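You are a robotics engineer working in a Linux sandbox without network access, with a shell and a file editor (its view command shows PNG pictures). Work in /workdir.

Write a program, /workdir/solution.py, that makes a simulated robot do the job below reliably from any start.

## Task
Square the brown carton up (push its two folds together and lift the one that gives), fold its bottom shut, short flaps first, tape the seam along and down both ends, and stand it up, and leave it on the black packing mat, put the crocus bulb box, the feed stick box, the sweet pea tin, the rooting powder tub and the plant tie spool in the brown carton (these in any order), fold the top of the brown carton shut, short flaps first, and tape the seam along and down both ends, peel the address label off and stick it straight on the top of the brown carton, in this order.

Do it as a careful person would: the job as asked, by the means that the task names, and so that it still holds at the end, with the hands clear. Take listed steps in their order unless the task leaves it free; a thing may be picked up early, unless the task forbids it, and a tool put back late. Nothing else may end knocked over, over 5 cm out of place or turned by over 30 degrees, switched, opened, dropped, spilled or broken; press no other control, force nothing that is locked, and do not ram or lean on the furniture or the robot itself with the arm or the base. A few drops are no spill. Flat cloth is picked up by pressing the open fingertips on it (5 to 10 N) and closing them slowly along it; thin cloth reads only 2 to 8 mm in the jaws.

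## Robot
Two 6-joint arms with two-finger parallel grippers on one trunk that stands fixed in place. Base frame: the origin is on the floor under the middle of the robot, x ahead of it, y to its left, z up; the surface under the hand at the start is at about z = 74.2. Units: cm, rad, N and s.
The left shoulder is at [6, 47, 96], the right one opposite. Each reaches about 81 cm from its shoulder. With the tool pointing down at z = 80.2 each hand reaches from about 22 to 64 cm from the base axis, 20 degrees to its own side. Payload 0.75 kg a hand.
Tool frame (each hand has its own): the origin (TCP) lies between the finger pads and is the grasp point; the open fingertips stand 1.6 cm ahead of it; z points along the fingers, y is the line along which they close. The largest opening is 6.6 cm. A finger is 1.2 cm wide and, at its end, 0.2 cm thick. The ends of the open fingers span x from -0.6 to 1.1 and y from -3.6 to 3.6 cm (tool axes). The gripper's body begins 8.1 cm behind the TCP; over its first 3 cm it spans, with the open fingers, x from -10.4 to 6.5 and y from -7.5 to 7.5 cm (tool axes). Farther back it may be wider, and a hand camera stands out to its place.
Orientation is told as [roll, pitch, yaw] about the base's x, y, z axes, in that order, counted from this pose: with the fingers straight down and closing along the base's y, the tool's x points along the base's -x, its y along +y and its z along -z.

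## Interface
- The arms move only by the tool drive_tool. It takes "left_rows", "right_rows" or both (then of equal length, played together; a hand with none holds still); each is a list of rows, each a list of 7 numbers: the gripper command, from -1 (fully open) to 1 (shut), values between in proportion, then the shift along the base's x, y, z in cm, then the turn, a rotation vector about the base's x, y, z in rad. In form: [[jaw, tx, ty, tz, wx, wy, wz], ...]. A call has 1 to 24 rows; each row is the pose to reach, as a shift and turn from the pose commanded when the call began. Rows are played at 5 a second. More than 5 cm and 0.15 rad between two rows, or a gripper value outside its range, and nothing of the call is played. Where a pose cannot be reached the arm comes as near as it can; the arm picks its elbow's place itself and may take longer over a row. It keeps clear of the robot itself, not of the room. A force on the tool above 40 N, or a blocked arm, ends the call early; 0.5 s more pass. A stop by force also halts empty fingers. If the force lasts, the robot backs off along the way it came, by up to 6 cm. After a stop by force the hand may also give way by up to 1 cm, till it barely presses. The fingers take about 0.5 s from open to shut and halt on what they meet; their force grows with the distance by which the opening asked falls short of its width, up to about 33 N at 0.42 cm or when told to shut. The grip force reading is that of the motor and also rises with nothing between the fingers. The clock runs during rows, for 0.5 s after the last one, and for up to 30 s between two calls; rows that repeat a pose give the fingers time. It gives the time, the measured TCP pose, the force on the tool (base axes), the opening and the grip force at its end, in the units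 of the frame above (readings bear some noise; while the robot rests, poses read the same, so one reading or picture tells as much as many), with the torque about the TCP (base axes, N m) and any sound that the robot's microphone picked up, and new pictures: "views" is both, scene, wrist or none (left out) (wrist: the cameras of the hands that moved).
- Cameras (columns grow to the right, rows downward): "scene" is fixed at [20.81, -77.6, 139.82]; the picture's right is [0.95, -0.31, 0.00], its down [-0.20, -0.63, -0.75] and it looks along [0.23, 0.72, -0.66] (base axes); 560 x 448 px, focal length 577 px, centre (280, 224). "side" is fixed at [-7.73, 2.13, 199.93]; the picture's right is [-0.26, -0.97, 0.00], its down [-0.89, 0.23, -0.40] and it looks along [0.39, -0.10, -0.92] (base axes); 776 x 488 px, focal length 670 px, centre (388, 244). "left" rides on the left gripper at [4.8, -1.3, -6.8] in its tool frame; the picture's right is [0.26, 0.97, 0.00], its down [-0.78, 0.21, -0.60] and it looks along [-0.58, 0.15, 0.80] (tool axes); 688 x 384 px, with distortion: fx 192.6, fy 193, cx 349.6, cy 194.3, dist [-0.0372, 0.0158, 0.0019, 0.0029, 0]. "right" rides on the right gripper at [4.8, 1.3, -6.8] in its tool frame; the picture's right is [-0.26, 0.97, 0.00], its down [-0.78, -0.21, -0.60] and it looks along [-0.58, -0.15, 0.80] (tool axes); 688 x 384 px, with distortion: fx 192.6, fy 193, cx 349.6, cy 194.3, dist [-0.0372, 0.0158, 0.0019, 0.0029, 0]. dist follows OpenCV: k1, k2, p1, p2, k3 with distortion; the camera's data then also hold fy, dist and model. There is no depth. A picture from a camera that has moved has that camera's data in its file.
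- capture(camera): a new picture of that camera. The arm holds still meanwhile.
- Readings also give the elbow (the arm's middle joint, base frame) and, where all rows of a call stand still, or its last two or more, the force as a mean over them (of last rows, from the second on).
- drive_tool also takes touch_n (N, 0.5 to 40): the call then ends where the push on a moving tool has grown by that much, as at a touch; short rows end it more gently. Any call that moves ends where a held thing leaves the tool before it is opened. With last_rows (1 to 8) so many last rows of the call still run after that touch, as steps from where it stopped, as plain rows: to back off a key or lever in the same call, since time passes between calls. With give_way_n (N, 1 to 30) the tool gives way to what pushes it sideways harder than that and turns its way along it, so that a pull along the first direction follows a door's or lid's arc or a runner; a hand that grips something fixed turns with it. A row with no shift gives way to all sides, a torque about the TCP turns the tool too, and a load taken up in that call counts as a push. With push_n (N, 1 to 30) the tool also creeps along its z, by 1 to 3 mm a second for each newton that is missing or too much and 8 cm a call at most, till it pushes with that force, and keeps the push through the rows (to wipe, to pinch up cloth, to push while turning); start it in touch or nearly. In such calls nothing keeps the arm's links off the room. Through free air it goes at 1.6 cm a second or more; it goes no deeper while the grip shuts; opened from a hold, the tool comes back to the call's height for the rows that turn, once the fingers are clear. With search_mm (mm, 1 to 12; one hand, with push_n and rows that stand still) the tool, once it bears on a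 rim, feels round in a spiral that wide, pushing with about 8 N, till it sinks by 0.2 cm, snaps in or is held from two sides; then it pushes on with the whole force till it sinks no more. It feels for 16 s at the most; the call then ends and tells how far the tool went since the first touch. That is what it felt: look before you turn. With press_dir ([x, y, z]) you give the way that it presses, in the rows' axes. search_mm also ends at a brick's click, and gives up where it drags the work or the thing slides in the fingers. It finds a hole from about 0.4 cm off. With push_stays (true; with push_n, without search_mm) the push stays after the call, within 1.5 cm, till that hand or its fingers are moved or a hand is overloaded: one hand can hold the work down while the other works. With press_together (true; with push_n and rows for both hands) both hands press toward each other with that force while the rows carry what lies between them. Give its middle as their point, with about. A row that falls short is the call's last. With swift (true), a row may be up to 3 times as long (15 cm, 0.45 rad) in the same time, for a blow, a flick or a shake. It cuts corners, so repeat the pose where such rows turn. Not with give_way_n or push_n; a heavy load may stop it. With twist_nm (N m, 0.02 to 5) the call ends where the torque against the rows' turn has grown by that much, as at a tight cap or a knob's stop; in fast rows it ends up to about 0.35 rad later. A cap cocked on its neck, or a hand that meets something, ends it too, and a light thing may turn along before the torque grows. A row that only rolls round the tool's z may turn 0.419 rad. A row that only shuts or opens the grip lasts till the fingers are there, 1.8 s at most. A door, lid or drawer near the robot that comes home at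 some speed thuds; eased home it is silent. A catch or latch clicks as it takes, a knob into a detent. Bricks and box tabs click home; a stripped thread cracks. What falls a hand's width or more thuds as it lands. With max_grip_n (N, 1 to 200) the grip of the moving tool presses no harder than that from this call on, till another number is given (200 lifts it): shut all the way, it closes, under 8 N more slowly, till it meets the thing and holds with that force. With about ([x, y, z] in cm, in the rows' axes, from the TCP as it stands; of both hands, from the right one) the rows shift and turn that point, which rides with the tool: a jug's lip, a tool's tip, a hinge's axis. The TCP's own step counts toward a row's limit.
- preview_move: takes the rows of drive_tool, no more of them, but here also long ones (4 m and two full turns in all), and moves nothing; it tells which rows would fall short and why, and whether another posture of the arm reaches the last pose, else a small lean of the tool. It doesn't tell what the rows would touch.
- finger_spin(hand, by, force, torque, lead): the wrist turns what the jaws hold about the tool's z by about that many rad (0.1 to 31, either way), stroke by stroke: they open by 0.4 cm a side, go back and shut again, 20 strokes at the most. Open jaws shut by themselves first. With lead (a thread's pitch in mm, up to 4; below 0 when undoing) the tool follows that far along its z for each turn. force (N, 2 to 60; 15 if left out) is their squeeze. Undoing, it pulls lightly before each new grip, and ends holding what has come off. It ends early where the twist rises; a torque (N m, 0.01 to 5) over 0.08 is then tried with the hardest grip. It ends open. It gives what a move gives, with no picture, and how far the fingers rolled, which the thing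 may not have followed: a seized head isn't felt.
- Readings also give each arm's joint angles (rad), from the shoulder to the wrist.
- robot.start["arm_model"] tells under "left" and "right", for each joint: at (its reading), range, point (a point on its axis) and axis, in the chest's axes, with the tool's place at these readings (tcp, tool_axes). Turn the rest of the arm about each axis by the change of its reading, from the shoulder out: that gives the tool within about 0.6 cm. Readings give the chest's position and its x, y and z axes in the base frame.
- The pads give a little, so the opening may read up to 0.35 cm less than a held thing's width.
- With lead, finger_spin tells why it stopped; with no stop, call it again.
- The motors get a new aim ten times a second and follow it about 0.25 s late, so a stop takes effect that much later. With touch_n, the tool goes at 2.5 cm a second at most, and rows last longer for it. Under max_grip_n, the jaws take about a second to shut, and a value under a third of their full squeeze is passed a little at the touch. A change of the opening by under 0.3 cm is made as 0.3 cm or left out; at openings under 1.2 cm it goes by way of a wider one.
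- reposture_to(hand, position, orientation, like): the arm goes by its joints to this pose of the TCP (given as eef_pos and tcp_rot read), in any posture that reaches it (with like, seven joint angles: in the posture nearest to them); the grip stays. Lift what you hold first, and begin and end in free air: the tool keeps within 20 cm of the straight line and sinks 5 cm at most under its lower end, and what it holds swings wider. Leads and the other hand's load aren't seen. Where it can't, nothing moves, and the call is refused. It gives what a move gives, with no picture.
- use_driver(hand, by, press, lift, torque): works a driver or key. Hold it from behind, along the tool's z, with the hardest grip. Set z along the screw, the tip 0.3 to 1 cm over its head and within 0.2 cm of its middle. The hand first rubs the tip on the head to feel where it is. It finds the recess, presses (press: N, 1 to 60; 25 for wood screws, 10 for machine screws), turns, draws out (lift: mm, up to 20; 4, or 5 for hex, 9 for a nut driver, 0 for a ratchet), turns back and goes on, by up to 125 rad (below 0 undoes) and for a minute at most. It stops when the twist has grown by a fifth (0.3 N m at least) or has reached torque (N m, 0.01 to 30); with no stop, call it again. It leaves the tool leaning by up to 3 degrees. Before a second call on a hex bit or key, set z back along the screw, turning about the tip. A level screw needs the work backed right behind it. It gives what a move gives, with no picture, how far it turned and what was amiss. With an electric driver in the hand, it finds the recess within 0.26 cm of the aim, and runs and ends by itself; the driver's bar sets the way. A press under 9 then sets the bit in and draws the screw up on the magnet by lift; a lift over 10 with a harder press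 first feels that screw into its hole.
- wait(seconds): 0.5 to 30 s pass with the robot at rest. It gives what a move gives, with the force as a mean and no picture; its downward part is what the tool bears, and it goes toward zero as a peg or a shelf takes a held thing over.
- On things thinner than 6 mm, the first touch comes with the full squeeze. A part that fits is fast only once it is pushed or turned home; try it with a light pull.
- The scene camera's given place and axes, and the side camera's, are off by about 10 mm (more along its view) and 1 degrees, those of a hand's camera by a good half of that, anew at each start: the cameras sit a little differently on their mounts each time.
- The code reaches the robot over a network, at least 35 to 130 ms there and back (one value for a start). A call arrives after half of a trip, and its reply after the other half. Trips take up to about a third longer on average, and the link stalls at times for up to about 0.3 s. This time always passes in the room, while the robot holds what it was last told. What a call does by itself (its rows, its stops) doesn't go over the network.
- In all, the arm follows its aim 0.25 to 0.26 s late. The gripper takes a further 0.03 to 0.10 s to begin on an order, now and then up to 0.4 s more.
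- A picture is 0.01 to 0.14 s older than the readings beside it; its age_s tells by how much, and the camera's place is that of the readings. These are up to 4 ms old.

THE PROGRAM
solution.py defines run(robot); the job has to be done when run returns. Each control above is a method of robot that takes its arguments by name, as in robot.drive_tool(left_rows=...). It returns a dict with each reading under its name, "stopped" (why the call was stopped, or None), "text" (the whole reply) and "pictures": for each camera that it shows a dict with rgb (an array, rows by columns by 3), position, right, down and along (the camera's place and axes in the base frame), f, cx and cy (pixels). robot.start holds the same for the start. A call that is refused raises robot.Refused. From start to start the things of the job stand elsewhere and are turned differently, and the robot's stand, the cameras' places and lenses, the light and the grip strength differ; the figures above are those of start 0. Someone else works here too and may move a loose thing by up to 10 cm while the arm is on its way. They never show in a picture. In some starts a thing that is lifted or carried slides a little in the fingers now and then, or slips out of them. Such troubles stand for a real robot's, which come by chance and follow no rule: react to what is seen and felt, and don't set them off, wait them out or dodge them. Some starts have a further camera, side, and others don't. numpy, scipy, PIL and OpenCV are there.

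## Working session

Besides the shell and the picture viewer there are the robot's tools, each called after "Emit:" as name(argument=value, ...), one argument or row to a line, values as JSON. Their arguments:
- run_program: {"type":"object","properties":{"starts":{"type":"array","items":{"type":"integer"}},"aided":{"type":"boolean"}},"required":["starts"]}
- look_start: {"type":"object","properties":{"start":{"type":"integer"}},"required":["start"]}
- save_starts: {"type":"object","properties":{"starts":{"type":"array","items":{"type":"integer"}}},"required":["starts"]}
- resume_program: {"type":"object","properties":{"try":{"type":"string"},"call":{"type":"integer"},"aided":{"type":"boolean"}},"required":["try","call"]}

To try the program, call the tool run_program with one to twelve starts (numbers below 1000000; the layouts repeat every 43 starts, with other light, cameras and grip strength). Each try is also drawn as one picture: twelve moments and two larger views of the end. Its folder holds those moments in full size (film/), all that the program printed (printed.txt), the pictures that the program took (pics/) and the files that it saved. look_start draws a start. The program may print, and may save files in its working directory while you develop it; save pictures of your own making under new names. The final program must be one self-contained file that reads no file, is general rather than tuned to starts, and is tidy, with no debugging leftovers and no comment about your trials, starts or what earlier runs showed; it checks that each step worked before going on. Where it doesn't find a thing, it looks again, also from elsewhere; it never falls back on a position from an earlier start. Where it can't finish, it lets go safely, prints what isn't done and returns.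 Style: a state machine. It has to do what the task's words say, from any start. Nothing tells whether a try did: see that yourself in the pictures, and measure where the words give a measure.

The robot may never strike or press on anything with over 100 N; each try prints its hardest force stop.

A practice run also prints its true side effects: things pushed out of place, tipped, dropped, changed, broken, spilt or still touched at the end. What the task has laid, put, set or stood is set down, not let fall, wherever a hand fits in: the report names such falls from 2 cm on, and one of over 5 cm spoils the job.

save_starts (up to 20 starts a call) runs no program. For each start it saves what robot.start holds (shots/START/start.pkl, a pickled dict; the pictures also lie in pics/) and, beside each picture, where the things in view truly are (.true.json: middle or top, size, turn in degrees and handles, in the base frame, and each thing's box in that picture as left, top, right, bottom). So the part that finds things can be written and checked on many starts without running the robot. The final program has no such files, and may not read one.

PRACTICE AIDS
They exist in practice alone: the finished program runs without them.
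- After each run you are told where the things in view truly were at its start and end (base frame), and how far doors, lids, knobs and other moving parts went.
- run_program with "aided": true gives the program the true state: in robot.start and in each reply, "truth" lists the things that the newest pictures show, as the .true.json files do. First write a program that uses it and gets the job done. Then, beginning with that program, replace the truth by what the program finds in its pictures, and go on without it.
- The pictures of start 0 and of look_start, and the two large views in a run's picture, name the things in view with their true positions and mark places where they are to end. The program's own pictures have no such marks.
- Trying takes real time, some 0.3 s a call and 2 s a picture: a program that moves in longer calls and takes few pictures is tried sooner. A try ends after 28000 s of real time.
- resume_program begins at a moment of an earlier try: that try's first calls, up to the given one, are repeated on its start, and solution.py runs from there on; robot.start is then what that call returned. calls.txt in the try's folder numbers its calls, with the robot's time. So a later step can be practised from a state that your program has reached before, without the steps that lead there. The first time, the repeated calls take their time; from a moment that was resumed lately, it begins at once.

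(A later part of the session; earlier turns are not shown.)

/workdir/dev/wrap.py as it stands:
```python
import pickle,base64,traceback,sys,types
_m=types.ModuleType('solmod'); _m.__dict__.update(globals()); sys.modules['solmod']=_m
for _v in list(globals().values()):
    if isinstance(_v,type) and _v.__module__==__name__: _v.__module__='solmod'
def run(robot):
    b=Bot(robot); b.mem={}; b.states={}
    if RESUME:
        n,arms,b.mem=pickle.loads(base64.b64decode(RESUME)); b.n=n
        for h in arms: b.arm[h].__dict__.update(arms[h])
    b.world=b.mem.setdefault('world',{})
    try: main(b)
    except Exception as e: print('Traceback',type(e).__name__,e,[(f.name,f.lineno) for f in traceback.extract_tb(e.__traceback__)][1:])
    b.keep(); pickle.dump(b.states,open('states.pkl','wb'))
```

```bash
cd /workdir; for s in 0 47 8 13 22 60 2 6 30 76 37 81; do echo "== $s"; grep -E "beside|touch|flat|f[0-9]+ |^.*no |square_up|70|fold" runs/105_start$s/log.txt | head -40 | cut -c1-230; done 2>/dev/null | head -150; cat dev2/wrap.py | head -120
```

```text
== 0
== #79 t128 r239 square_up
#83 see carton [ 38.6 -21.6   0.2] q1.8 moved 0.1 _[ 38.5 -14.5  74.4] y-90 t0 bbf0 bw178 lbf0 lw2 rbf0 rw2
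#94 beside l[-0.1 -0.1 -0. ] F[-7 10  2] w5.3 r[ 0.1 -0.   0. ] F[-1  0 -3] w6.6 _[ 38.5 -14.5  74.4] y-90 t0 bw178 lbf0 ltf0 lw2 rbf0 rtf0 rw2
#95 touch 37.27 l[0.1 0.1 0.1] F[-7 14  3] w5.3 r[ 0.2 -0.1  0. ] F[ 0 -5 -2] w6.6 _[ 38.4 -14.6  74.4] y-89 t0 bbf0 bw178 ltf0 lw2 rbf0 rtf0 rw2
#96 flat 37.23 l[ 0.5 -0.1  0.3] F[ 7 -5  1] w5.3 r[ 0.2 -0.2  0.1] F[-6 -5  1] w6.6 _[ 38.7 -14.8  74.4] y-89 t0 bbf0 bw178 ltf0 lw2 rbf0 rtf0 rw2
#107 beside l[ 0.   0.1 -0.1] F[ 6 -7 -3] w5.3 r[0.1 0.1 0.2] F[-1  0 -3] w6.6 _[ 38.7 -14.8  74.4] y-89 t0 bbf0 bw178 ltf0 lw2 rbf0 rtf0 rw2
#108 touch 36.87 l[ 0.1 -0.2  0.3] F[-6 10  3] w5.3 r[0.2 0.1 0.2] F[-2 -4  1] w6.6 _[ 38.7 -14.4  74.4] y-89 t0 bbf0 bw178 ltf0 lw2 rbf0 rtf0 rw2
#109 f6 1.84 l[-0.5 -1.2  0.8] F[-5  7  2] w5.3 r[-0.2  0.9 -0. ] F[-1 -1 -4] w6.6 _[ 38.5 -14.7  74.4] y-88 t0 bw178 lbf0 ltf0 lw2 rbf0 rtf0 rw2
#110 70 l[-0.3 -0.5  0.5] F[-7  8  4] w5.3 r[-0.1  0.2 -0.1] F[-1 -1 -5] w6.6 _[ 38.6 -15.5  74.4] y-88 t0 bw178 fbf0 ftf0 lbf0 ltf0 lw2 rw2
#111 92 l[-0.3 -0.3  0.3] F[ 5 -6 -4] w5.3 r[-0.2 -0.1  0. ] F[1 0 2] w6.6 _[ 38.6 -15.5  74.4] y-88 t0 bw178 fbf0 ftf0 lbf0 ltf0 lw2 rw2
#113 132 l[ 0.1 -0.1  0.1] F[ 5 -5 -2] w5.3 r[-0.  -0.1  0. ] F[-5 -5  0] w6.6 _[ 38.6 -15.5  74.4] y-88 t0 btf0 bw178 fbf0 ftf0 lbf0 ltf0 lw2
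#119 see carton [ 38.9 -22.3   2.2 -92. ] q0.9 moved 2.1 _[ 38.6 -15.5  74.4] y-88 t0 bbf0 bw178 lw2 rbf0 rtf0 rw2
#119 see carton [ 38.9 -15.6   2.9 -62.1] q1.1 moved 4.6 _[ 38.6 -15.5  74.4] y-88 t0 bbf0 bw178 lw2 rbf0 rtf0 rw2
square_up: the carton does not stay square
#127 see carton [ 38.9 -22.7   2.5] q1.7 moved 1.0 _[ 38.6 -15.5  74.4] y-88 t0 bbf0 bw178 lbf0 lw2 rbf0 rw2
#138 beside l[ 0.1  0.  -0. ] F[ 4 -3  6] w5.3 r[-0.2 -0.  -0.1] F[1 1 1] w6.6 _[ 38.6 -15.5  74.4] y-88 t0 bbf0 bw178 lbf0 ltf0 lw2 rbf0 rw2
#139 touch 37.40 l[0.  0.1 0. ] F[-5 14  3] w5.3 r[ 0.2 -0.1  0. ] F[-5 -6  2] w6.6 _[ 38.5 -15.6  74.4] y-88 t0 bbf0 bw178 ltf0 lw2 rbf0 rtf0 rw2
#140 flat 37.25 l[-0.3 -0.5  0.4] F[ 5 -5  1] w5.3 r[-0.1 -0.6 -0.3] F[ 5 -8 -4] w6.6 _[ 38.7 -15.1  74.6] y-90 t1 bbf0 bw178 lbf0 lw2 rbf0 rtf0 rw2
#151 beside l[ 0. -0.  0.] F[-6  7  2] w5.3 r[-0.1 -0.1 -0.1] F[1 2 1] w6.6 _[ 38.7 -14.9  74.4] y-90 t0 bbf0 bw178 ltf0 lw2 rbf0 rtf0 rw2
#152 touch 35.57 l[-0.7 -1.   0.4] F[-5  6  1] w5.3 r[0.  0.6 0. ] F[-4 -2  2] w6.6 _[ 38.9 -14.   74.4] y-90 t0 bbf0 bw178 lbf0 ltf0 lw2 rbf0 rw2
#152 no l[-0.7 -1.   0.4] F[-5  6  1] w5.3 r[0.  0.6 0. ] F[-4 -2  2] w6.6 _[ 38.9 -14.   74.4] y-90 t0 bbf0 bw178 lbf0 ltf0 lw2 rbf0 rw2
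#164 beside l[0.3 0.  0.2] F[-4  6  0] w5.3 r[-0.2  0.2 -0.1] F[ 5  1 -4] w6.6 _[ 39.  -13.7  74.4] y-91 t0 bbf0 bw178 lbf0 ltf0 lw2 rbf0 rw2
#165 touch 35.85 l[-0.7 -0.8  0.3] F[-6  9  2] w5.3 r[0.1 0.4 0.2] F[-2 -2 -2] w6.6 _[ 39.  -13.8  74.4] y-90 t0 bbf0 bw178 lbf0 ltf0 lw2 rbf0 rw2
#165 no l[-0.7 -0.8  0.3] F[-6  9  2] w5.3 r[0.1 0.4 0.2] F[-2 -2 -2] w6.6 _[ 39.  -13.8  74.4] y-90 t0 bbf0 bw178 lbf0 ltf0 lw2 rbf0 rw2
#177 beside l[ 0.  0. -0.] F[-6  9  2] w5.3 r[-0.2 -0.1 -0.1] F[ 4  0 -2] w6.6 _[ 39.1 -12.9  74.4] y-91 t0 bbf0 bw178 lbf0 ltf0 lw2 rbf0 rw2
#178 touch 35.56 l[-0.8 -0.9  0.2] F[-3  5  1] w5.3 r[0.2 0.7 0.1] F[-3 -1  2] w6.6 _[ 39.1 -12.9  74.4] y-91 t0 bbf0 bw178 lbf0 ltf0 lw2 rbf0 rw2
#178 no l[-0.8 -0.9  0.2] F[-3  5  1] w5.3 r[0.2 0.7 0.1] F[-3 -1  2] w6.6 _[ 39.1 -12.9  74.4] y-91 t0 bbf0 bw178 lbf0 ltf0 lw2 rbf0 rw2
#189 beside l[-0. -0. -0.] F[-7  8  2] w5.3 r[-0.   0.  -0.1] F[ 0  0 -5] w6.6 _[ 39.  -12.   74.4] y-91 t0 bbf0 bw178 lbf0 ltf0 lw2 rbf0 rw2
#190 touch 35.85 l[-0.7 -0.8  0.3] F[-5  8  2] w5.3 r[-0.1  0.5  0.1] F[-1  0 -3] w6.6 _[ 39.  -12.   74.4] y-91 t0 bw178 fbf0 lbf0 ltf0 lw2 rbf0 rw2
#190 no l[-0.7 -0.8  0.3] F[-5  8  2] w5.3 r[-0.1  0.5  0.1] F[-1  0 -3] w6.6 _[ 39.  -12.   74.4] y-91 t0 bw178 fbf0 lbf0 ltf0 lw2 rbf0 rw2
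square_up: the fold did not give
#199 see carton [ 38.8 -19.1  -1. ] q1.8 moved 2.5 _[ 39.  -12.   74.4] y-91 t0 fbf0 lbf0 ltf0 lw2 rbf0 rw2
#210 beside l[-0.1 -0.1 -0. ] F[  8 -12   2] w5.2 r[0.2 0.1 0.2] F[-1  1 -4] w6.6 _[ 39.  -12.   74.4] y-91 t0 bw178 lbf0 ltf0 lw2 rbf0 rtf0 rw2
#211 touch 37.31 l[0.3 0.2 0.1] F[ 5 -1  2] w5.3 r[ 0.2 -0.   0.2] F[-5 -6  3] w6.6 _[ 39.1 -12.1  74.4] y-91 t0 bw178 lbf0 ltf0 lw2 rbf0 rtf0 rw2
#212 flat 37.18 l[0.5 0.1 0.5] F[ 7 -5  0] w5.3 r[ 0.1 -0.   0.2] F[-5 -4  2] w6.6 _[ 38.9 -14.6  74.4] y-89 t0 bbf0 bw178 ltf0 lw2 rbf0 rtf0 rw2
#223 beside l[ 0.  -0.   0.1] F[-6  9  2] w5.3 r[-0.2 -0.2 -0.1] F[ 5  1 -4] w6.6 _[ 38.9 -14.6  74.4] y-89 t0 bbf0 bw178 ltf0 lw2 rbf0 rtf0 rw2
#224 touch 37.19 l[ 0.1  0.1 -0.1] F[0 8 2] w5.3 r[0.3 0.  0.2] F[-6 -8  1] w6.6 _[ 39.1 -14.5  74.4] y-89 t0 bbf0 bw178 ltf0 lw2 rbf0 rtf0 rw2
#230 f16 0.60 l[ 0.2 -0.4  0.2] F[-2 18  0] w5.3 r[0.  0.2 0.1] F[ -2 -15   1] w6.6 _[ 39.1 -15.1  74.4] y-90 t0 bbf0 bw157 ltf0 lw22 rbf0 rtf0 rw22
#231 70 l[ 0.2  0.4 -0.1] F[-7 12  1] w5.3 r[ 0.  -0.2 -0. ] F[ 0 -2 -2] w6.6 _[ 39.2 -20.4  74.6] y-90 t1 bbf0 bw108 lbf0 ltf0 lw71 rbf0 rw71
#232 92 l[ 0.   0.3 -0.6] F[ 8 -8 -6] w5.3 r[0.2 0.4 1.2] F[-2  0 19] w6.6 _[ 39.2 -20.4  74.6] y-89 t1 bbf0 btf0 bw84 lbf0 ltf0 lw95 rw95
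== 47
== #78 t126 r238 square_up
#82 see carton [ 33.5 -21.7   2.2] q1.6 moved 0.1 _[ 33.5 -14.1  74.4] y-88 t0 bbf0 bw178 lbf0 lw2 rbf0 rtf0 rw2
#95 beside l[ 0.1  0.1 -0. ] F[ 3 -6  0] w5.2 r[ 0.1  0.2 -0. ] F[-2 -1 -1] w6.6 _[ 33.5 -14.2  74.4] y-88 t0 bbf0 bw178 lbf0 lw2 rbf0 rtf0 rw2
#96 touch 37.22 l[ 0.2  0.  -0. ] F[-6 14  2] w5.2 r[-0.   0.  -0.1] F[ 1 -4  0] w6.6 _[ 33.4 -14.4  74.4] y-88 t0 bbf0 bw178 ltf0 lw2 rbf0 rtf0 rw2
#97 flat 37.16 l[ 0.3 -0.2  0.3] F[ 7 -4  0] w5.2 r[-0.1 -0.1 -0. ] F[-6 -6  1] w6.6 _[39.  -9.5 74.4] y-89 t0 bbf0 bw177 ltf0 lw2 rbf0 rtf0 rw2
#108 beside l[-0.   0.1 -0. ] F[-6  7  2] w5.2 r[0.2 0.1 0.1] F[-2  0 -5] w6.6 _[39.  -9.5 74.4] y-90 t0 bbf0 bw178 ltf0 lw2 rbf0 rtf0 rw2
#109 touch 37.01 l[ 0.2 -0.2  0.3] F[-2  6  3] w5.3 r[ 0.2 -0.   0.1] F[-2 -5  1] w6.6 _[39.1 -9.4 74.4] y-89 t0 bbf0 bw178 ltf0 lw2 rbf0 rtf0 rw2
#110 f6 2.59 l[-0.7 -1.9  1. ] F[-1  0  2] w5.2 r[-0.2  0.9  0. ] F[ 0  0 -5] w6.6 _[39.  -9.1 74.4] y-90 t0 bbf0 bw178 lbf0 ltf0 lw2 rbf0 rw2
square_up: a finger slipped over a fold
#118 see carton [ 38.8 -16.6  -0.1] q1.7 moved 0.2 _[39.  -9.1 74.4] y-90 t0 bw178 lbf0 lw2 rbf0 rtf0 rw2
#129 beside l[-0. -0. -0.] F[ 6 -7 -2] w5.2 r[-0.3  0.1 -0.1] F[ 6  2 -5] w6.6 _[39.  -9.1 74.4] y-90 t0 bw178 lbf0 ltf0 lw2 rbf0 rtf0 rw2
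#130 touch 37.13 l[0.  0.1 0.1] F[-5 12  1] w5.2 r[0.3 0.1 0.2] F[-4 -6  0] w6.6 _[38.9 -9.2 74.4] y-89 t0 btf0 bw178 ltf0 lw2 rbf0 rtf0 rw2
#131 flat 37.14 l[ 0.2 -0.1  0.4] F[ 6 -5  1] w5.2 r[ 0.4 -0.1  0.4] F[-6 -4  2] w6.6 _[39.1 -9.5 74.4] y-89 t0 btf0 bw178 ltf0 lw2 rbf0 rtf0 rw2
#143 beside l[-0.   0.2 -0.2] F[ 1 -1 -3] w5.2 r[ 0.1  0.1 -0. ] F[-3 -1  0] w6.6 _[39.1 -9.4 74.4] y-89 t0 bbf0 bw178 ltf0 lw2 rbf0 rtf0 rw2
#144 touch 35.48 l[-0.4 -1.   0.7] F[-6  7  2] w5.2 r[-0.1  0.6 -0. ] F[-3 -2  1] w6.6 _[39.1 -8.7 74.4] y-89 t0 bw178 lbf0 ltf0 lw2 rbf0 rtf0 rw2
#144 no l[-0.4 -1.   0.7] F[-6  7  2] w5.2 r[-0.1  0.6 -0. ] F[-3 -2  1] w6.6 _[39.1 -8.7 74.4] y-89 t0 bw178 lbf0 ltf0 lw2 rbf0 rtf0 rw2
#156 beside l[ 0. -0.  0.] F[ 1 -2  2] w5.2 r[-0.3 -0.1 -0. ] F[ 7  2 -4] w6.6 _[39.2 -7.6 74.4] y-91 t0 bw178 lbf0 ltf0 lw2 rbf0 rtf0 rw2
#157 touch 35.63 l[-0.6 -0.8  0.3] F[-6  6  3] w5.2 r[0.2 0.7 0.3] F[-3 -1  2] w6.6 _[39.2 -7.6 74.4] y-91 t0 bw178 lbf0 ltf0 lw2 rbf0 rtf0 rw2
#157 no l[-0.6 -0.8  0.3] F[-6  6  3] w5.2 r[0.2 0.7 0.3] F[-3 -1  2] w6.6 _[39.2 -7.6 74.4] y-91 t0 bw178 lbf0 ltf0 lw2 rbf0 rtf0 rw2
#169 beside l[-0.2 -0.  -0.1] F[ 2 -3  2] w5.2 r[0.1 0.  0. ] F[-4 -1  1] w6.6 _[39.1 -6.9 74.4] y-91 t0 bw178 lbf0 ltf0 lw2 rbf0 rtf0 rw2
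#170 touch 36.01 l[-0.5 -0.6  0.1] F[-3  6  2] w5.2 r[0.  0.5 0.1] F[-5 -3  2] w6.6 _[39.1 -6.9 74.4] y-91 t0 bw178 lbf0 ltf0 lw2 rbf0 rtf0 rw2
#170 no l[-0.5 -0.6  0.1] F[-3  6  2] w5.2 r[0.  0.5 0.1] F[-5 -3  2] w6.6 _[39.1 -6.9 74.4] y-91 t0 bw178 lbf0 ltf0 lw2 rbf0 rtf0 rw2
#182 beside l[-0.1  0.  -0.1] F[ 1 -1  2] w5.2 r[ 0. -0.  0.] F[ 0 -2 -5] w6.6 _[38.9 -5.6 74.4] y-92 t0 bw178 fbf0 lbf0 ltf0 lw2 rtf0 rw2
#183 touch 35.67 l[-0.6 -0.8  0.3] F[-5  5  2] w5.2 r[-0.   0.6  0.2] F[-4 -3 -1] w6.6 _[38.9 -5.6 74.4] y-92 t0 bw178 fbf0 lbf0 ltf0 lw2 rtf0 rw2
#183 no l[-0.6 -0.8  0.3] F[-5  5  2] w5.2 r[-0.   0.6  0.2] F[-4 -3 -1] w6.6 _[38.9 -5.6 74.4] y-92 t0 bw178 fbf0 lbf0 ltf0 lw2 rtf0 rw2
square_up: the fold did not give
#192 see carton [ 38.5 -13.   -2.1] q1.7 moved 3.7 _[38.9 -5.6 74.4] y-92 t0 bw178 fbf0 lbf0 ltf0 lw2 rw2
#204 beside l[-0.1  0.1 -0. ] F[ 7 -8 -1] w5.2 r[-0.3 -0.3 -0.2] F[ 6  3 -4] w6.6 _[38.9 -5.6 74.4] y-92 t0 bw178 lbf0 ltf0 lw2 rbf0 rtf0 rw2
#205 touch 37.15 l[0.1 0.2 0.1] F[-5 12  2] w5.2 r[0.2 0.2 0.2] F[-3 -7  2] w6.6 _[38.9 -5.5 74.4] y-92 t0 btf0 bw178 ltf0 lw2 rbf0 rtf0 rw2
#206 flat 37.13 l[0.5 0.1 0.6] F[-6 11  5] w5.2 r[0.  0.  0.1] F[ 0 -4 -2] w6.6 _[39.1 -9.3 74.4] y-89 t0 btf0 bw178 ltf0 lw2 rbf0 rtf0 rw2
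#217 beside l[-0.   0.1 -0.1] F[-5  6  2] w5.2 r[0.2 0.2 0.2] F[-2  0 -5] w6.6 _[39.1 -9.5 74.4] y-89 t0 bbf0 btf0 bw178 lw2 rbf0 rtf0 rw2
#218 touch 36.87 l[ 0.1 -0.1  0.3] F[-4  8  3] w5.2 r[0.1 0.1 0.2] F[-5 -5  3] w6.6 _[39.1 -9.3 74.4] y-89 t0 bw178 lbf0 ltf0 lw2 rbf0 rtf0 rw2
#219 f6 1.93 l[-0.6 -1.4  0.7] F[-4  4  2] w5.2 r[-0.2  0.8  0. ] F[-1  0 -5] w6.6 _[39.  -9.7 74.4] y-88 t0 bw178 lbf0 ltf0 lw2 rbf0 rtf0 rw2
#220 70 l[-0.  -0.4  0.6] F[-6  9  2] w5.2 r[-0.1  0.1 -0.1] F[-1  0 -4] w6.6 _[ 39.1 -10.4  74.4] y-88 t0 bw178 fbf0 ftf0 lbf0 ltf0 lw2 rw2
#221 92 l[-0.1 -0.4  0.3] F[ 6 -8 -3] w5.2 r[-0.2 -0.   0. ] F[2 0 3] w6.6 _[ 39.1 -10.3  74.4] y-88 t0 bw178 fbf0 ftf0 lbf0 ltf0 lw2 rw2
#223 132 l[ 0.1 -0.   0.2] F[ 6 -6 -2] w5.2 r[-0.  -0.1  0. ] F[-5 -5  1] w6.6 _[ 39.1 -10.3  74.4] y-88 t0 bbf0 btf0 bw178 fbf0 ftf0 lw2 rw2
#229 see carton [ 39.  -10.5   5.  -37.3] q1.2 moved 9.2 _[ 39.1 -10.3  74.4] y-88 t0 bbf0 bw178 lbf0 lw2 rbf0 rw2
#233 see carton [ 39.3 -10.5   3.5 -12.9] q1.4 moved 0.4 _[ 39.1 -10.3  74.4] y-88 t0 bbf0 bw178 fbf0 lbf0 lw2 rbf0 rw2
square_up: the carton does not stay square
#241 see carton [ 39.3 -17.9   2. ] q1.6 moved 1.2 _[ 39.1 -10.3  74.4] y-88 t0 bbf0 bw178 lw2 rbf0 rtf0 rw2
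== 8
make_room: no hand gets at the sweet pea tin
make_room: no hand gets at the sweet pea tin
make_room: no hand gets at the sweet pea tin
make_room: no hand gets at the sweet pea tin
make_room: no hand gets at the sweet pea tin
make_room: no hand gets at the sweet pea tin
== 13
== #27 t25 r205 square_up
#31 see carton [ 42.2 -12.   15.3] q1.7 moved 0.1 _[40.4 -4.4 74.4] y-74 t0 bbf0 bw178 ftf0 ltf0 lw2 rbf0
#43 beside l[-0.  -0.1 -0.1] F[ 4 -6 -1] w5.3 r[-0.1 -0.1 -0.1] F[ 6  1 -6] w6.6 _[40.4 -4.5 74.4] y-74 t0 bbf0 bw178 lbf0 ltf0 lw2 rbf0
#44 touch 37.09 l[0.  0.2 0.1] F[-7 11  2] w5.3 r[-0.1  0.3  0. ] F[ 0 -3 -5] w6.6 _[40.4 -4.6 74.4] y-74 t0 bbf0 bw178 lbf0 ltf0 lw2 rbf0
#45 flat 36.90 l[ 0.  -0.2  0.4] F[ 5 -1 -1] w5.3 r[ 0.1  0.1 -0. ] F[-2 -7  0] w6.6 _[41.   5.3 74.4] y-89 t0 bbf0 btf0 bw178 lbf0 ltf0 lw2 rbf0
#55 beside l[-0.   0.1 -0.1] F[ 1 -2 -3] w5.3 r[ 0.   0.1 -0. ] F[ 4  4 -3] w6.6 _[41.1  5.5 74.4] y-89 t0 bbf0 btf0 bw178 lbf0 ltf0 lw2 rbf0
#56 touch 35.45 l[-0.2 -0.7  0.3] F[-5  4  2] w5.3 r[0.  1.  0.7] F[-3 -2  2] w6.6 _[41.   5.3 74.4] y-89 t0 bbf0 btf0 bw178 lbf0 ltf0 lw2 rbf0
#56 no l[-0.2 -0.7  0.3] F[-5  4  2] w5.3 r[0.  1.  0.7] F[-3 -2  2] w6.6 _[41.   5.3 74.4] y-89 t0 bbf0 btf0 bw178 lbf0 ltf0 lw2 rbf0
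#67 beside l[ 0.   0.1 -0. ] F[2 0 1] w5.3 r[0.2 0.3 0.2] F[ 0 -1 -4] w6.6 _[41.   5.2 74.4] y-89 t0 bbf0 btf0 bw178 lbf0 ltf0 lw2 rbf0
#68 touch 35.74 l[-0.4 -0.7  0. ] F[-5  4  3] w5.3 r[-0.2  0.7  0.4] F[-3 -2  1] w6.6 _[41.1  4.8 74.4] y-90 t0 bbf0 btf0 bw178 lbf0 ltf0 lw2 rbf0
#68 no l[-0.4 -0.7  0. ] F[-5  4  3] w5.3 r[-0.2  0.7  0.4] F[-3 -2  1] w6.6 _[41.1  4.8 74.4] y-90 t0 bbf0 btf0 bw178 lbf0 ltf0 lw2 rbf0
#79 beside l[0.1 0.  0. ] F[-5  4  2] w5.3 r[0.1 0.1 0.1] F[ 0  0 -4] w6.6 _[41.2  5.1 74.4] y-90 t0 bbf0 btf0 bw178 lbf0 ltf0 lw2 rbf0
#80 touch 35.79 l[-0.3 -0.6  0.2] F[-5  5  1] w5.3 r[0.  0.7 0.5] F[-3 -3  1] w6.6 _[41.1  4.9 74.5] y-90 t0 bbf0 btf0 bw178 lbf0 ltf0 lw2 rbf0
#80 no l[-0.3 -0.6  0.2] F[-5  5  1] w5.3 r[0.  0.7 0.5] F[-3 -3  1] w6.6 _[41.1  4.9 74.5] y-90 t0 bbf0 btf0 bw178 lbf0 ltf0 lw2 rbf0
#92 beside l[-0.1  0.2 -0.1] F[ 5 -2 -2] w5.3 r[0.2 0.  0.1] F[ 0 -1 -4] w6.6 _[41.2  4.9 74.4] y-91 t0 bbf0 btf0 bw178 lbf0 ltf0 lw2 rbf0
#93 touch 35.25 l[-0.4 -0.9  0.3] F[-3  2  2] w5.3 r[-0.2  1.   0.5] F[-3 -3  2] w6.6 _[41.2  4.9 74.4] y-91 t0 bbf0 btf0 bw178 lbf0 ltf0 lw2 rbf0
#93 no l[-0.4 -0.9  0.3] F[-3  2  2] w5.3 r[-0.2  1.   0.5] F[-3 -3  2] w6.6 _[41.2  4.9 74.4] y-91 t0 bbf0 btf0 bw178 lbf0 ltf0 lw2 rbf0
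square_up: the fold did not give
#102 see carton [40.8 -2.8 -1.2] q1.8 moved 0.8 _[41.2  4.9 74.4] y-91 t0 bbf0 btf0 bw178 lbf0 lw2 rbf0 rw2
#112 beside l[ 0.1  0.1 -0. ] F[ 3 -1  1] w5.3 r[-0.2 -0.1 -0.1] F[ 4  3 -4] w6.6 _[41.2  4.9 74.4] y-91 t0 bbf0 bw178 lbf0 ltf0 lw2 rbf0 rw2
#113 touch 36.94 l[ 0. -0.  0.] F[-3  8  2] w5.3 r[0.3 0.1 0.5] F[-5 -7  2] w6.6 _[41.3  4.7 74.4] y-91 t0 btf0 bw178 lbf0 ltf0 lw2 rbf0 rw2
#114 flat 36.90 l[ 0.1 -0.3  0.4] F[5 0 2] w5.3 r[ 0.5 -0.   0.6] F[-3 -8  3] w6.6 _[41.2  5.3 74.4] y-90 t0 btf0 bw178 lbf0 ltf0 lw2 rbf0 rw2
#123 beside l[ 0.1 -0.   0. ] F[-6  2  4] w5.3 r[0.  0.1 0. ] F[-3  0 -1] w6.6 _[41.2  5.4 74.4] y-90 t0 bbf0 btf0 bw178 lbf0 lw2 rbf0 rw2
#124 touch 36.90 l[-0.1 -0.1 -0. ] F[-4  7  2] w5.3 r[0.2 0.2 0.2] F[-4 -7  2] w6.6 _[41.2  5.5 74.4] y-89 t0 bbf0 btf0 bw178 lbf0 lw2 rbf0 rw2
#125 f6 2.01 l[-0.4 -1.2  0.4] F[-4  3  2] w5.3 r[-0.5  1.1 -0.2] F[ 1  0 -5] w6.6 _[41.1  4.3 74.5] y-89 t1 bbf0 bw178 lbf0 ltf0 lw2 rbf0 rw2
square_up: a finger slipped over a fold
#133 see carton [40.9 -3.5  0.8] q1.7 moved 1.5 _[41.1  4.3 74.4] y-89 t0 bbf0 btf0 bw178 lbf0 lw2 rbf0 rw2
#143 beside l[ 0. -0. -0.] F[-2  2  2] w5.3 r[-0.1  0.  -0.1] F[-1 -1 -3] w6.6 _[41.1  4.3 74.4] y-89 t0 bbf0 bw178 lbf0 ltf0 lw2 rbf0 rw2
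#144 touch 36.95 l[-0.1  0.  -0. ] F[-6  8  2] w5.3 r[0.  0.2 0.3] F[-5 -7  1] w6.6 _[41.   4.1 74.4] y-88 t0 bbf0 bw178 lbf0 ltf0 lw2 rbf0 rw2
#145 flat 36.91 l[ 0.1 -0.3  0.4] F[ 5 -1  0] w5.3 r[ 0.4 -0.1  0.4] F[-4 -7  3] w6.6 _[41.2  5.3 74.4] y-89 t0 bbf0 bw178 lbf0 ltf0 lw2 rbf0 rw2
#157 beside l[-0.1  0.1 -0.1] F[ 4 -2 -3] w5.3 r[-0.2 -0.1 -0.2] F[ 5  4 -4] w6.6 _[41.2  5.4 74.4] y-89 t0 bbf0 bw178 lbf0 ltf0 lw2 rbf0 rw2
#158 touch 36.19 l[-0.1 -0.4  0.2] F[-4  4  4] w5.3 r[0.2 0.5 0.4] F[-3 -4  0] w6.6 _[41.1  5.3 74.4] y-89 t0 bbf0 btf0 bw178 lbf0 lw2 rbf0 rw2
#158 no l[-0.1 -0.4  0.2] F[-4  4  4] w5.3 r[0.2 0.5 0.4] F[-3 -4  0] w6.6 _[41.1  5.3 74.4] y-89 t0 bbf0 btf0 bw178 lbf0 lw2 rbf0 rw2
#169 beside l[-0.  -0.   0.1] F[-5  3  3] w5.3 r[-0.2 -0.  -0.1] F[ 4  4 -5] w6.6 _[41.1  5.  74.4] y-89 t0 bbf0 btf0 bw178 ltf0 lw2 rbf0 rw2
#170 touch 35.71 l[-0.3 -0.5  0.1] F[-4  4  3] w5.3 r[0.2 0.9 0.6] F[-3 -4  1] w6.6 _[41.2  5.  74.4] y-89 t0 bbf0 btf0 bw178 lbf0 lw2 rbf0 rw2
#170 no l[-0.3 -0.5  0.1] F[-4  4  3] w5.3 r[0.2 0.9 0.6] F[-3 -4  1] w6.6 _[41.2  5.  74.4] y-89 t0 bbf0 btf0 bw178 lbf0 lw2 rbf0 rw2
#181 beside l[ 0.  -0.  -0.1] F[ 5 -5 -5] w5.3 r[-0.1 -0.   0. ] F[ 5  4 -4] w6.6 _[41.1  5.  74.4] y-89 t0 bbf0 btf0 bw178 lbf0 lw2 rbf0 rw2
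#182 touch 36.84 l[ 0.2 -0.   0.3] F[-2  5  2] w5.3 r[0.3 0.3 0.5] F[-4 -6  2] w6.6 _[41.2  5.6 74.4] y-89 t0 bbf0 bw178 lbf0 ltf0 lw2 rbf0 rw2
#183 f6 2.19 l[-0.2 -1.3  0.7] F[-5  4  1] w5.3 r[-0.4  1.3  0.2] F[ 0  0 -5] w6.6 _[41.2  5.1 74.4] y-88 t0 bbf0 bw178 lbf0 ltf0 lw2 rbf0 rw2
square_up: a finger slipped over a fold
== 22
== #44 t79 r220 square_up
#48 see carton [ 41.2 -25.6  13.3] q1.7 moved 0.1 _[ 39.  -18.5  74.4] y-77 t0 bbf0 bw178 lbf0 ltf0 lw2 rbf0
#60 beside l[-0.  -0.1  0. ] F[  6 -10  -1] w5.3 r[-0.2 -0.  -0.1] F[ 6  0 -4] w6.6 _[ 39.  -18.5  74.4] y-77 t0 bbf0 bw178 lbf0 ltf0 lw2 rbf0
#61 touch 37.32 l[0.1 0.1 0.1] F[0 4 3] w5.3 r[-0.1 -0.1  0. ] F[ 3 -5 -4] w6.6 _[ 39.2 -18.7  74.4] y-77 t0 bbf0 btf0 bw178 lbf0 ltf0 lw2 rbf0
#62 flat 37.28 l[-0.1 -0.3  0.4] F[1 1 1] w5.3 r[-0.1 -0.4 -0.1] F[ 4 -4 -4] w6.6 _[ 41.1 -14.7  74.4] y-90 t0 bbf0 btf0 bw178 lbf0 ltf0 lw2 rbf0
#73 beside l[ 0.1  0.  -0. ] F[-2  3  1] w5.3 r[ 0.  -0.1  0. ] F[ 3  1 -4] w6.6 _[ 41.1 -14.6  74.4] y-90 t0 bbf0 btf0 bw178 lbf0 ltf0 lw2 rbf0
#74 touch 37.32 l[-0.1  0.   0. ] F[-3  9  1] w5.3 r[ 0.1 -0.1  0.2] F[-4 -6  0] w6.6 _[ 41.3 -14.4  74.5] y-91 t0 bbf0 btf0 bw178 lbf0 ltf0 lw2 rbf0
#80 f16 0.71 l[ 0.1 -0.5  0.4] F[-9 28  1] w5.3 r[-0.   0.2  0.3] F[  1 -14   2] w6.6 _[ 41.4 -15.   74.5] y-91 t1 bbf0 btf0 bw155 lbf0 ltf0 lw24 rbf0
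#81 70 l[ 0.2  0.3 -0.1] F[-7 12  2] w5.3 r[ 0.  -0.2  0.1] F[ 1 -4 -3] w6.6 _[ 41.4 -20.5  74.7] y-92 t1 bbf0 btf0 bw108 lbf0 ltf0 lw71 rbf0
#82 92 l[ 0.   0.2 -0.7] F[10 -9 -7] w5.3 r[0.1 0.3 1.3] F[-1  0 20] w6.6 _[ 41.2 -20.5  74.6] y-92 t1 bbf0 btf0 bw84 lbf0 ltf0 lw95 rbf0
#84 132 l[ 0.2  0.1 -0. ] F[ 5 -6 -2] w5.3 r[0.2 0.3 0.5] F[-3 -3  4] w6.6 _[ 41.2 -20.5  74.4] y-91 t0 bbf0 btf0 bw45 lbf0 ltf0 lw134 rbf0
#90 see carton [ 41.7 -20.9  -0.3  90.3] q1.4 moved 0.7 _[ 41.2 -21.1  74.4] y-91 t0 bbf0 bw89 lbf0 lw90 rbf0 rtf0 rw90
#96 gripped l[0.  0.1 0.1] F[ 3 -1  2] w6.6 r[0.  0.2 0.1] F[-1 -1  1] w0.2 _[ 41.4 -21.1  74.4] y-91 t0 bbf0 btf0 bw90 lbf0 lw89 rbf0 rw89
#100 down l[-0.   0.1  0.1] F[ 2 -1  0] w6.6 r[-0.   0.1  0.3] F[2 1 8] w0.2 _[45.9 -8.4 86.8] y135 t90 bbf0 btf0 bw92 lbf0 lw87 rbf0 rw87
== #102 t171 r263 fold_short_flaps
#106 see carton [ 40.6 -13.3 -45.4   0.7  -0.7   3.7   4.7  -0.6] q1.5 moved 0.2 carton off [ 0.3 -0.5  0.4]_[45.9 -8.4 86.8] y135 t90 bbf0 bw92 fbf0 lbf0 lw87 rbf0 rw87
#111 pinched l[-0.1 -0.2  0.3] F[-3  3 -1] w6.6 r[-0.3 -0.4 -0.7] F[2 2 1] w1.8 _[45.3 -8.9 86.8] y135 t90 bbf-1 bw91 fbf0 ftf0 lbf158 ltf0 lw88
#118 see carton [ 41.  -14.7 -44.9   1.2 121.2   3.8   2.8  -1.4] q1.5 moved 1.5 carton off [ 0.1 -0.6 -0.1]_[46.1 -9.8 86.8] y135 t90 bbf-1 bw92 fbf0 lbf94 lw88 rbf0 rw88
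#123 pinched l[ 0.2  0.1 -0.4] F[ 0 -1  1] w6.6 r[-0.4 -0.1 -0.8] F[5 7 2] w1.8 _[45.7 -9.5 86.8] y137 t90 bbf-1 btf1 bw92 fbf0 rbf159 rtf0 rw87

# ======== development wrapper
import pickle,base64,traceback,sys,types,zlib,time
np.set_printoptions(suppress=True,linewidth=220,precision=1)
_m=types.ModuleType('solmod'); sys.modules['solmod']=_m
TIMES=[]
class Link:
    def __init__(s,r,n=0):
        s.r=r; s.n=n; s.start=dict(r.start); s.Refused=r.Refused; s.truth=r.start.get('truth') or []; s.clock=r.start['clock']; s.last=r.start; s.known={}
        if not SIDE and 'pictures' in s.start: s.start['pictures']={k:v for k,v in s.start['pictures'].items() if k!='side'}
    def __getattr__(s,name):
        if name.startswith('__'): raise AttributeError(name)
        def f(**kw):
            t0=time.time(); c0=s.clock
            try: rep=getattr(s.r,name)(**kw)
            finally: TIMES.append((s.n+1,name,round(c0,1),round(time.time()-t0,1)))
            s.n+=1; s.clock=rep.get('clock',s.clock)
            if 'left_eef_pos' in rep: s.last=rep
            s.truth=rep.get('truth') or s.truth
            if rep.get('stopped'): print('  #%d STOP'%s.n,str(rep['stopped'])[:110])
            for k in rep:
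                if 'out of reach' in k: print('  #%d REACH'%s.n,k[:5],str(rep[k])[:150])
            if rep.get('heard') and 'rip' not in str(rep['heard']): print('  #%d heard'%s.n,str(rep['heard'])[:80])
            return rep
        return f
    def __reduce__(s): return (int,())
def T(name):
    for t in LINK.truth:
        if t['name']==name: return t
def carton_truth():
    o=[]
    for t in LINK.truth:
        n=t['name']
        if n=='brown carton': o.append('_%s y%.0f t%.0f'%(vec(*t['centre']),t['yaw'],t['tilt']))
        elif 'now' in t and (not FLAPS or 'wall' in n or FLAPS in n): o.append('%s%d'%(''.join(w[0] for w in n.split()[2:]),t['now']))
    return ' '.join(sorted(o))
def dbg(tag='',*cams):
    for c in cams: LINK.capture(camera=c)
    if QUIET: return
    print('#%d'%LINK.n,tag,*['%s%s F%s w%.1f'%(a.side[0],a.at-a.wanted,np.round(LINK.last[a.side+'_contact_force']).astype(int),a.width) for a in JOB.robot.arms if a.side[0] in ARMS],carton_truth())
def good_dbg(tag,arm,thing,*cams):
    if QUIET>1: return
    for c in cams[:0 if QUIET else 9]: LINK.capture(camera=c)
    t=T(thing.name); c=JOB.carton; s=''
    if t:
        d=vec(*t['centre'])-arm.at; s='rel%s z%.1f yaw%.0f tilt%.0f'%(d,t['centre'][2],t['yaw'],t['tilt'])
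        if hasattr(c,'rim'): k=vec(*t['centre'])-c.at(); s+=' sn%s'%vec(k@c.e,k@c.n)
    print('#%d'%LINK.n,tag,arm.side[0],arm.at-arm.wanted,'w%.2f'%arm.width,s)
def gun_dbg(carton,cam='scene'):
    if QUIET: return
    LINK.capture(camera=cam); R=JOB.right; e,n,c=carton.e,carton.n,carton.at(); d=R.at-c; g=T('red tape gun'); tr=''
    if g:
        v=vec(*g['handles'][0])-g['centre']; th=np.degrees(np.arctan2(-v@e,v[2]))-10.2; p=g['centre']+gun_tool(carton.pose[2],th)@vec(14.15,5.05,0)-c; tr=vec(p@e,p@n,p[2],th)
    print('#%d'%LINK.n,vec(d@e,d@n,d[2]),'true',tr,'F',np.round(np.array(LINK.last['right_contact_force'])@carton.axes).astype(int),'w%.2f'%R.width,true_carton(carton))
def true_carton(carton):
    t=T('brown carton')
    if not t: return ''
    e=azimuth(t['yaw']); c=vec(*t['centre'])-7.67*np.cross(Z,e)*(1 if carton.rim<90 else -1); d=c-carton.at()
    return 'carton off %s'%vec(d@carton.e,d@carton.n,wrap(t['yaw']-carton.pose[2],180))
def overlay(views,shapes,name):
    ims=[]
    for v in views:
        im=v.rgb[:,:,::-1].copy(); im[~v.open]=im[~v.open]*0.7+np.array([60,0,0]); pts=[]
        for faces in shapes:
            for P in faces[0]:
                for a,b in zip(P,np.roll(P,1,0)):
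                    L=a+(b-a)*np.linspace(0,1,8)[:,None]; L=L[v.homogeneous(L)[:,2]>1]
                    if len(L)>1:
                        uv=v.pixels(L); uv=uv[np.abs(uv).max(1)<3000]; pts.append(uv)
                        if len(uv)>1: cv2.polylines(im,[(uv*16).astype(np.int32)],False,(0,0,255),1,cv2.LINE_AA,4)
        c=np.median(np.vstack(pts),0) if pts else np.array([300,200]); x=int(np.clip(c[0]-190,0,im.shape[1]-380)); y=int(np.clip(c[1]-170,0,im.shape[0]-340))
        ims.append(im[y:y+340,x:x+380])
    cv2.imwrite(name,np.hstack(ims))
_track=Thing.track
def track(s,views,guess=None,spread=1.0,**k):
    g=vec(*(s.pose if guess is None else guess)); _r=s.refine; Q=[]
    def refine(*a,**kw): Q.append(_r(*a,**kw)); return Q[-1]
    s.refine=refine
    try: ok=_track(s,views,guess,spread,**k)
    finally: del s.refine
    if STATE!='survey':
        p,q=Q[-1]; print('#%d see %s'%(LINK.n,s.name),p,'q%.1f'%q,'moved %.1f'%norm((p-g)[:2]),(true_carton(s) if hasattr(s,'rim') else '')+carton_truth() if s.name=='carton' else T(s.name) and (T(s.name)['centre'],T(s.name).get('yaw'),T(s.name).get('tilt')))
        overlay(views,s.shapes(p[None]),'fit%03d_%s.png'%(LINK.n,s.name.split()[0]))
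        if DUMP:
            for v in views: v.colours=None
            pickle.dump((views,s,g,p,LINK.truth),open('fit%03d.pkl'%LINK.n,'wb'))
    return ok
Thing.track=track
_m.__dict__.update(globals())
for _v in list(globals().values()):
    if isinstance(_v,type) and _v.__module__==__name__: _v.__module__='solmod'
def key_of(rep): return tuple(np.round([rep['clock'],*rep['left_eef_pos'],*rep['right_eef_pos']],1))
def run(robot):
    global LINK,JOB,STATE
    stdout=sys.stdout; sys.stdout=open('log.txt','w',buffering=1)
    states={}; LINK=Link(robot); STATE='survey'; t0=time.time()
    if robot.start['clock']>0.5:
        key=min(RESUME,key=lambda k:sum(abs(a-b)*w for a,b,w in zip(k,key_of(robot.start),[0.1]+[1]*6)))
        assert abs(key[0]-robot.start['clock'])<15,'wrong call'
        LINK.n,STATE,JOB=pickle.loads(zlib.decompress(base64.b64decode(RESUME[key]))); JOB.robot.link=LINK; STATE=FIRST or STATE
    else: JOB=Job(LINK)
    try:
        while True:
            states[LINK.n]=(STATE,key_of(dict(LINK.last,clock=LINK.clock)),base64.b64encode(zlib.compress(pickle.dumps((LINK.n,STATE,JOB)))).decode())
            if STATE=='done' or (STATE==STOP and len(states)>1): break
            print('== #%d t%.0f r%.0f'%(LINK.n,LINK.clock,time.time()-t0),STATE)
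            STATE=globals()[STATE](JOB) if STATE.startswith('x_') else JOB.step(STATE) if hasattr(JOB,'step') else getattr(JOB,STATE)()
    except Exception as e: print('Traceback',type(e).__name__,e,[(f.name,f.lineno) for f in traceback.extract_tb(e.__traceback__)][1:])
    print('end #%d t%.0f real %.0f'%(LINK.n,LINK.clock,time.time()-t0)); pickle.dump(states,open('states.pkl','wb')); pickle.dump((t0,time.time(),TIMES),open('times.pkl','wb'))
    sys.stdout.close(); sys.stdout=stdout
    print(time.strftime('%H:%M:%S',time.gmtime(t0)),*[l[:150] for l in open('log.txt') if not l.startswith(('#','==','  #'))],sep=' ',end='')
```

```bash
cd /workdir; for s in 13 37; do echo "== $s"; grep -n "roller does not" runs/105_start$s/log.txt | head -3; n=$(grep -n "roller does not" runs/105_start$s/log.txt | head -1 | cut -d: -f1); sed -n "$((n-9)),$((n+3))p" runs/105_start$s/log.txt | cut -c1-190; done; echo; n=$(grep -n "roller does not" runs/105_start22/log.txt | head -1 | cut -d: -f1); sed -n "$((n-6)),$((n+4))p" runs/105_start22/log.txt | cut -c1-190
```

```text
== 13
233:seal: the roller does not get round the corner
#796 see carton [ 44.2  -6.3 -14.2   3.1  90.   90.   90.   90. ] q1.5 moved 4.9 carton off [-0.3  0.1  0.2]_[ 42.1 -13.5  79.4] y166 t90 bbf89 btf-57 bw88 fbf90 ftf-11 rtf122 rw92
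#800 see tape gun [ 66.2 -36.4  11.2] q1.8 moved 1.0 None
#803 gun l[ 0.3  1.1 -1.6] F[2 2 8] w6.6 r[ 0.1 -0.   0. ] F[2 0 7] w2.6 _[ 42.1 -13.5  79.4] y166 t90 bbf89 bw88 fbf89 ftf-11 rtf123 rw92
#806 up l[ 0.3  1.  -1.6] F[1 2 8] w6.6 r[-0.3 -0.1 -1. ] F[ 0  0 -9] w2.2 _[ 42.1 -13.5  79.4] y166 t90 bbf89 bw88 fbf89 ftf-11 rtf123 rw92
#810 [15.2 -0.1 -5.2] true [15.5  0.2 -5.6 -9.5] F [ 3  2 -1] w2.17 carton off [-0.4  0.1  0.2]
#812 [10.6  0.3 -6.2] true [ 10.9   0.9  -6.8 -12.4] F [10  7 -7] w2.17 carton off [-2.1  0.2 -0.8]
#814 [10.3  0.8  2. ] true [ 10.9   1.3   1.4 -11.7] F [ 3  4 -8] w2.17 carton off [-2.7  0.1 -0.8]
#816 [8.9 0.1 1.7] true [  9.4   0.6   1.1 -11.7] F [12  8 -7] w2.17 carton off [-2.7  0.1 -0.8]
#818 [ 4.6 -1.8 -1.1] true [ 7.4 -1.  -2.2  4.3] F [13  6 -7] w2.32 carton off [-5.6  0.5  4.2]
seal: the roller does not get round the corner
#834 see carton [ 34.7  -3.1 -12.    1.2  90.   90.   12.5  -8.6] q1.4 moved 10.1 carton off [0.3 0.1 0. ]_[ 33.4 -10.6  79.5] y168 t90 bbf89 btf-57 bw88 ftf-12 ltf96 lw92 rtf78
#838 see carton [ 35.   -3.3 -12.1   2.2  90.   90.    7.8 -12.7] q1.4 moved 0.4 carton off [-0.1  0.2  0.1]_[ 33.4 -10.6  79.5] y168 t90 btf-57 bw88 fbf89 ftf-12 ltf96 rbf89 rtf78 rw92
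seal: the left arm cannot reach [37. 10. 94.]
== 37
171:seal: the roller does not get round the corner
#535 see carton [ 36.9 -14.3 -41.6   3.6  90.   90.   90.   90. ] q1.9 moved 2.8 carton off [-0.7 -0.1  0.6]_[ 31.3 -19.7  79.4] y139 t90 bbf90 btf90 bw87 fbf90 ftf90 rtf95 rw92
#539 see tape gun [ 58.9 -50.    2.5] q1.6 moved 0.5 None
#544 gun l[-0.1 -0.1  0.3] F[ 0  1 15] w6.6 r[ 0.1 -0.1 -0. ] F[-7 -1 10] w2.1 _[ 31.3 -19.7  79.4] y139 t90 bbf90 btf90 bw87 ftf90 rtf95 rw92
#547 up l[-0.2 -0.2  0.3] F[-1  0 16] w6.6 r[-0.1 -0.1 -0.9] F[  0   0 -10] w2.1 _[ 31.3 -19.7  79.4] y139 t90 bbf90 btf90 bw87 ftf90 rtf95 rw92
#551 [14.7  0.1 -5.2] true [ 14.8  -0.1  -5.7 -10.3] F [1 1 4] w2.08 carton off [-0.7 -0.1  0.6]
#553 [11.9 -0.3 -5.8] true [12.4 -0.2 -6.5 -9.9] F [ 5  3 -4] w2.08 carton off [-0.7 -0.1  0.6]
#555 [11.5 -0.1  2.4] true [ 11.9   0.    1.8 -10.8] F [ -1   0 -10] w2.08 carton off [-0.7 -0.1  0.6]
#557 [ 9.8 -0.4  2.3] true [10.6 -0.2  1.5 -9. ] F [ 6  5 -7] w2.08 carton off [-0.7 -0.1  0.6]
#559 [ 6.3 -0.3  1.8] true [10.8 -1.   0.9 12.7] F [11  1  7] w2.48 carton off [-0.7 -0.1  0.6]
seal: the roller does not get round the corner
#575 see carton [ 31.   -9.3 -45.9   2.   90.   90.   52.3  51.8] q1.8 moved 7.7 carton off [-0.3 -0.3  0.9]_[ 25.2 -14.7  79.5] y135 t90 btf53 bw87 ftf47 ltf96 lw92 rtf95 rw92
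#579 see carton [ 31.   -9.3 -45.8   3.3  90.   90.   56.1  51.7] q1.8 moved 0.1 carton off [-0.3 -0.2  0.8]_[ 25.2 -14.7  79.5] y135 t90 btf53 bw87 ftf47 ltf96 rbf89 rtf95 rw92
#582 right down l[-1.  -0.8  0.2] F[-4  4  3] w0.0 r[-0.3 -0.1 -0.4] F[ 1  6 10] w6.6 _[ 25.2 -14.7  79.4] y135 t90 btf53 bw87 fbf89 ftf90 ltf96 lw92 rtf95

#476 up l[ 0.3 -0.2  0.2] F[ 0  2 16] w6.6 r[-0.2  0.  -1. ] F[ 0  0 -9] w2.1 _[ 34.8 -17.4  79.4] y123 t90 btf43 fbf90 ftf89 ltf91 rtf91 rw92
#480 [14.9 -0.2 -5.4] true [15.1 -0.2 -6.1 -9.2] F [ 3  7 -9] w2.09 carton off [-0.6 -0.7 -0.3]
#482 [12.2 -0.1 -5.2] true [ 12.5   0.   -5.8 -10.1] F [ 5  5 -9] w2.09 carton off [-0.6 -0.7 -0.3]
#484 [11.1  0.1  3.3] true [11.6  0.2  2.5 -9.7] F [  0   1 -10] w2.09 carton off [-0.6 -0.7 -0.3]
#486 [10.8 -0.   2.9] true [11.1 -0.2  2.2 -9.2] F [ 6  6 -8] w2.09 carton off [-0.6 -0.7 -0.3]
#488 [ 5.5 -0.3  1.3] true [11.6 -0.6  0.2 15.9] F [ 8  1 -1] w2.65 carton off [-1.1 -0.6  0.7]
seal: the roller does not get round the corner
  #492 STOP stopped in row 15 (right hand): the held thing left the tool; the commanded pose is now the measured one
  #492 heard thud
#501 see carton [ 37.7  -6.  -53.3   2.   90.   90.   47.3  55.7] q1.7 moved 8.7 carton off [-0.2 -0.6 -0.7]_[ 30.8 -10.7  79.4] y126 t90 btf42 bw87 ftf53 ltf91 rbf89 rtf91 rw92
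#505 see carton [ 37.7  -6.1 -53.1   3.8  90.   90.   46.8  55.2] q1.8 moved 0.1 carton off [-0.4 -0.6 -0.9]_[ 30.8 -10.7  79.4] y126 t90 btf42 bw87 ftf53 ltf91 lw92 rtf91 rw92
```

```bash
cd /workdir; ls runs/105_start37/pics | tail -60 | tr '\n' ' '; echo; n=$(grep -n "roller does not" runs/105_start22/log.txt | head -1 | cut -d: -f1); sed -n "$((n-16)),$((n-7))p" runs/105_start22/log.txt | cut -c1-200
```

```text
595_scene.json 595_scene.png 609_scene.json 609_scene.png 610_right.json 610_right.png 611_left.json 611_left.png 613_scene.json 613_scene.png 614_right.json 614_right.png 615_left.json 615_left.png 625_scene.json 625_scene.png 626_right.json 626_right.png 627_left.json 627_left.png 631_right.json 631_right.png 643_scene.json 643_scene.png 645_scene.json 645_scene.png 647_scene.json 647_scene.png 649_scene.json 649_scene.png 651_scene.json 651_scene.png 656_scene.json 656_scene.png 660_scene.json 660_scene.png 662_scene.json 662_scene.png 664_scene.json 664_scene.png 666_scene.json 666_scene.png 668_scene.json 668_scene.png 670_scene.json 670_scene.png 672_scene.json 672_scene.png 685_scene.json 685_scene.png 686_right.json 686_right.png 687_left.json 687_left.png 692_scene.json 692_scene.png 693_right.json 693_right.png 694_left.json 694_left.png 
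#440 see carton [ 40.6 -13.4 -45.5   1.6  99.7   6.4 -37.  -37. ] q1.6 moved 0.3 carton off [-0.4 -0.5 -0.5]_[ 34.4 -18.9  79.4] y134 t90 btf-37 bw87 ftf-37 ltf91 lw92 rtf0 rw92
#445 pinched l[-0.   0.1 -0.2] F[-1  0  0] w6.6 r[-0.6 -0.3 -0.4] F[1 2 0] w1.8 _[ 34.2 -18.9  79.4] y135 t90 bbf90 bw87 fbf90 ftf-37 rbf89 rtf153 rw92
#452 see carton [ 40.3 -13.5 -44.9   2.   90.  108.  -36.9 -36.8] q1.6 moved 0.3 carton off [-0.4 -0.6 -0.1]_[ 34.1 -19.   79.5] y135 t90 btf-37 bw87 ftf-37 ltf91 lw92 rtf91 rw92
== #452 t788 r603 seal
#455 right down l[-0.7 -0.7  0. ] F[-7  9  1] w0.0 r[-0.7 -0.1 -0.4] F[-1  3 10] w6.6 _[ 33.3 -19.9  79.4] y136 t90 btf-19 bw87 fbf89 ftf90 ltf91 lw92 rtf91
#456 down l[-3.5 -1.7 -0.7] F[-1 -8 10] w0.0 r[-1.   0.3 -0.4] F[0 4 8] w6.5 _[ 33.2 -17.7  79.4] y130 t90 btf85 bw87 ftf90 ltf91 rbf89 rtf91 rw92
#460 held l[ 0.2 -0.1  0.2] F[-1  5 16] w6.6 r[-0.2 -0.1 -0.1] F[ 5  3 -1] w6.6 _[ 34.8 -17.4  79.4] y123 t90 btf43 fbf90 ftf89 ltf91 rbf89 rtf91 rw92
#464 see carton [ 42.2 -13.4 -56.7   1.9  90.   90.   90.   90. ] q1.7 moved 2.7 carton off [-0.6 -0.7 -0.3]_[ 34.8 -17.4  79.4] y123 t90 btf43 bw87 fbf90 ftf89 ltf91 rtf91 rw92
#468 see tape gun [ 63.6 -59.4  -5.9] q1.5 moved 0.6 None
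#473 gun l[ 0.3 -0.2  0.2] F[ 0  2 14] w6.6 r[ 0.  -0.2 -0. ] F[5 0 4] w2.6 _[ 34.8 -17.4  79.4] y123 t90 btf43 fbf90 ftf89 ltf91 rtf91 rw92
```

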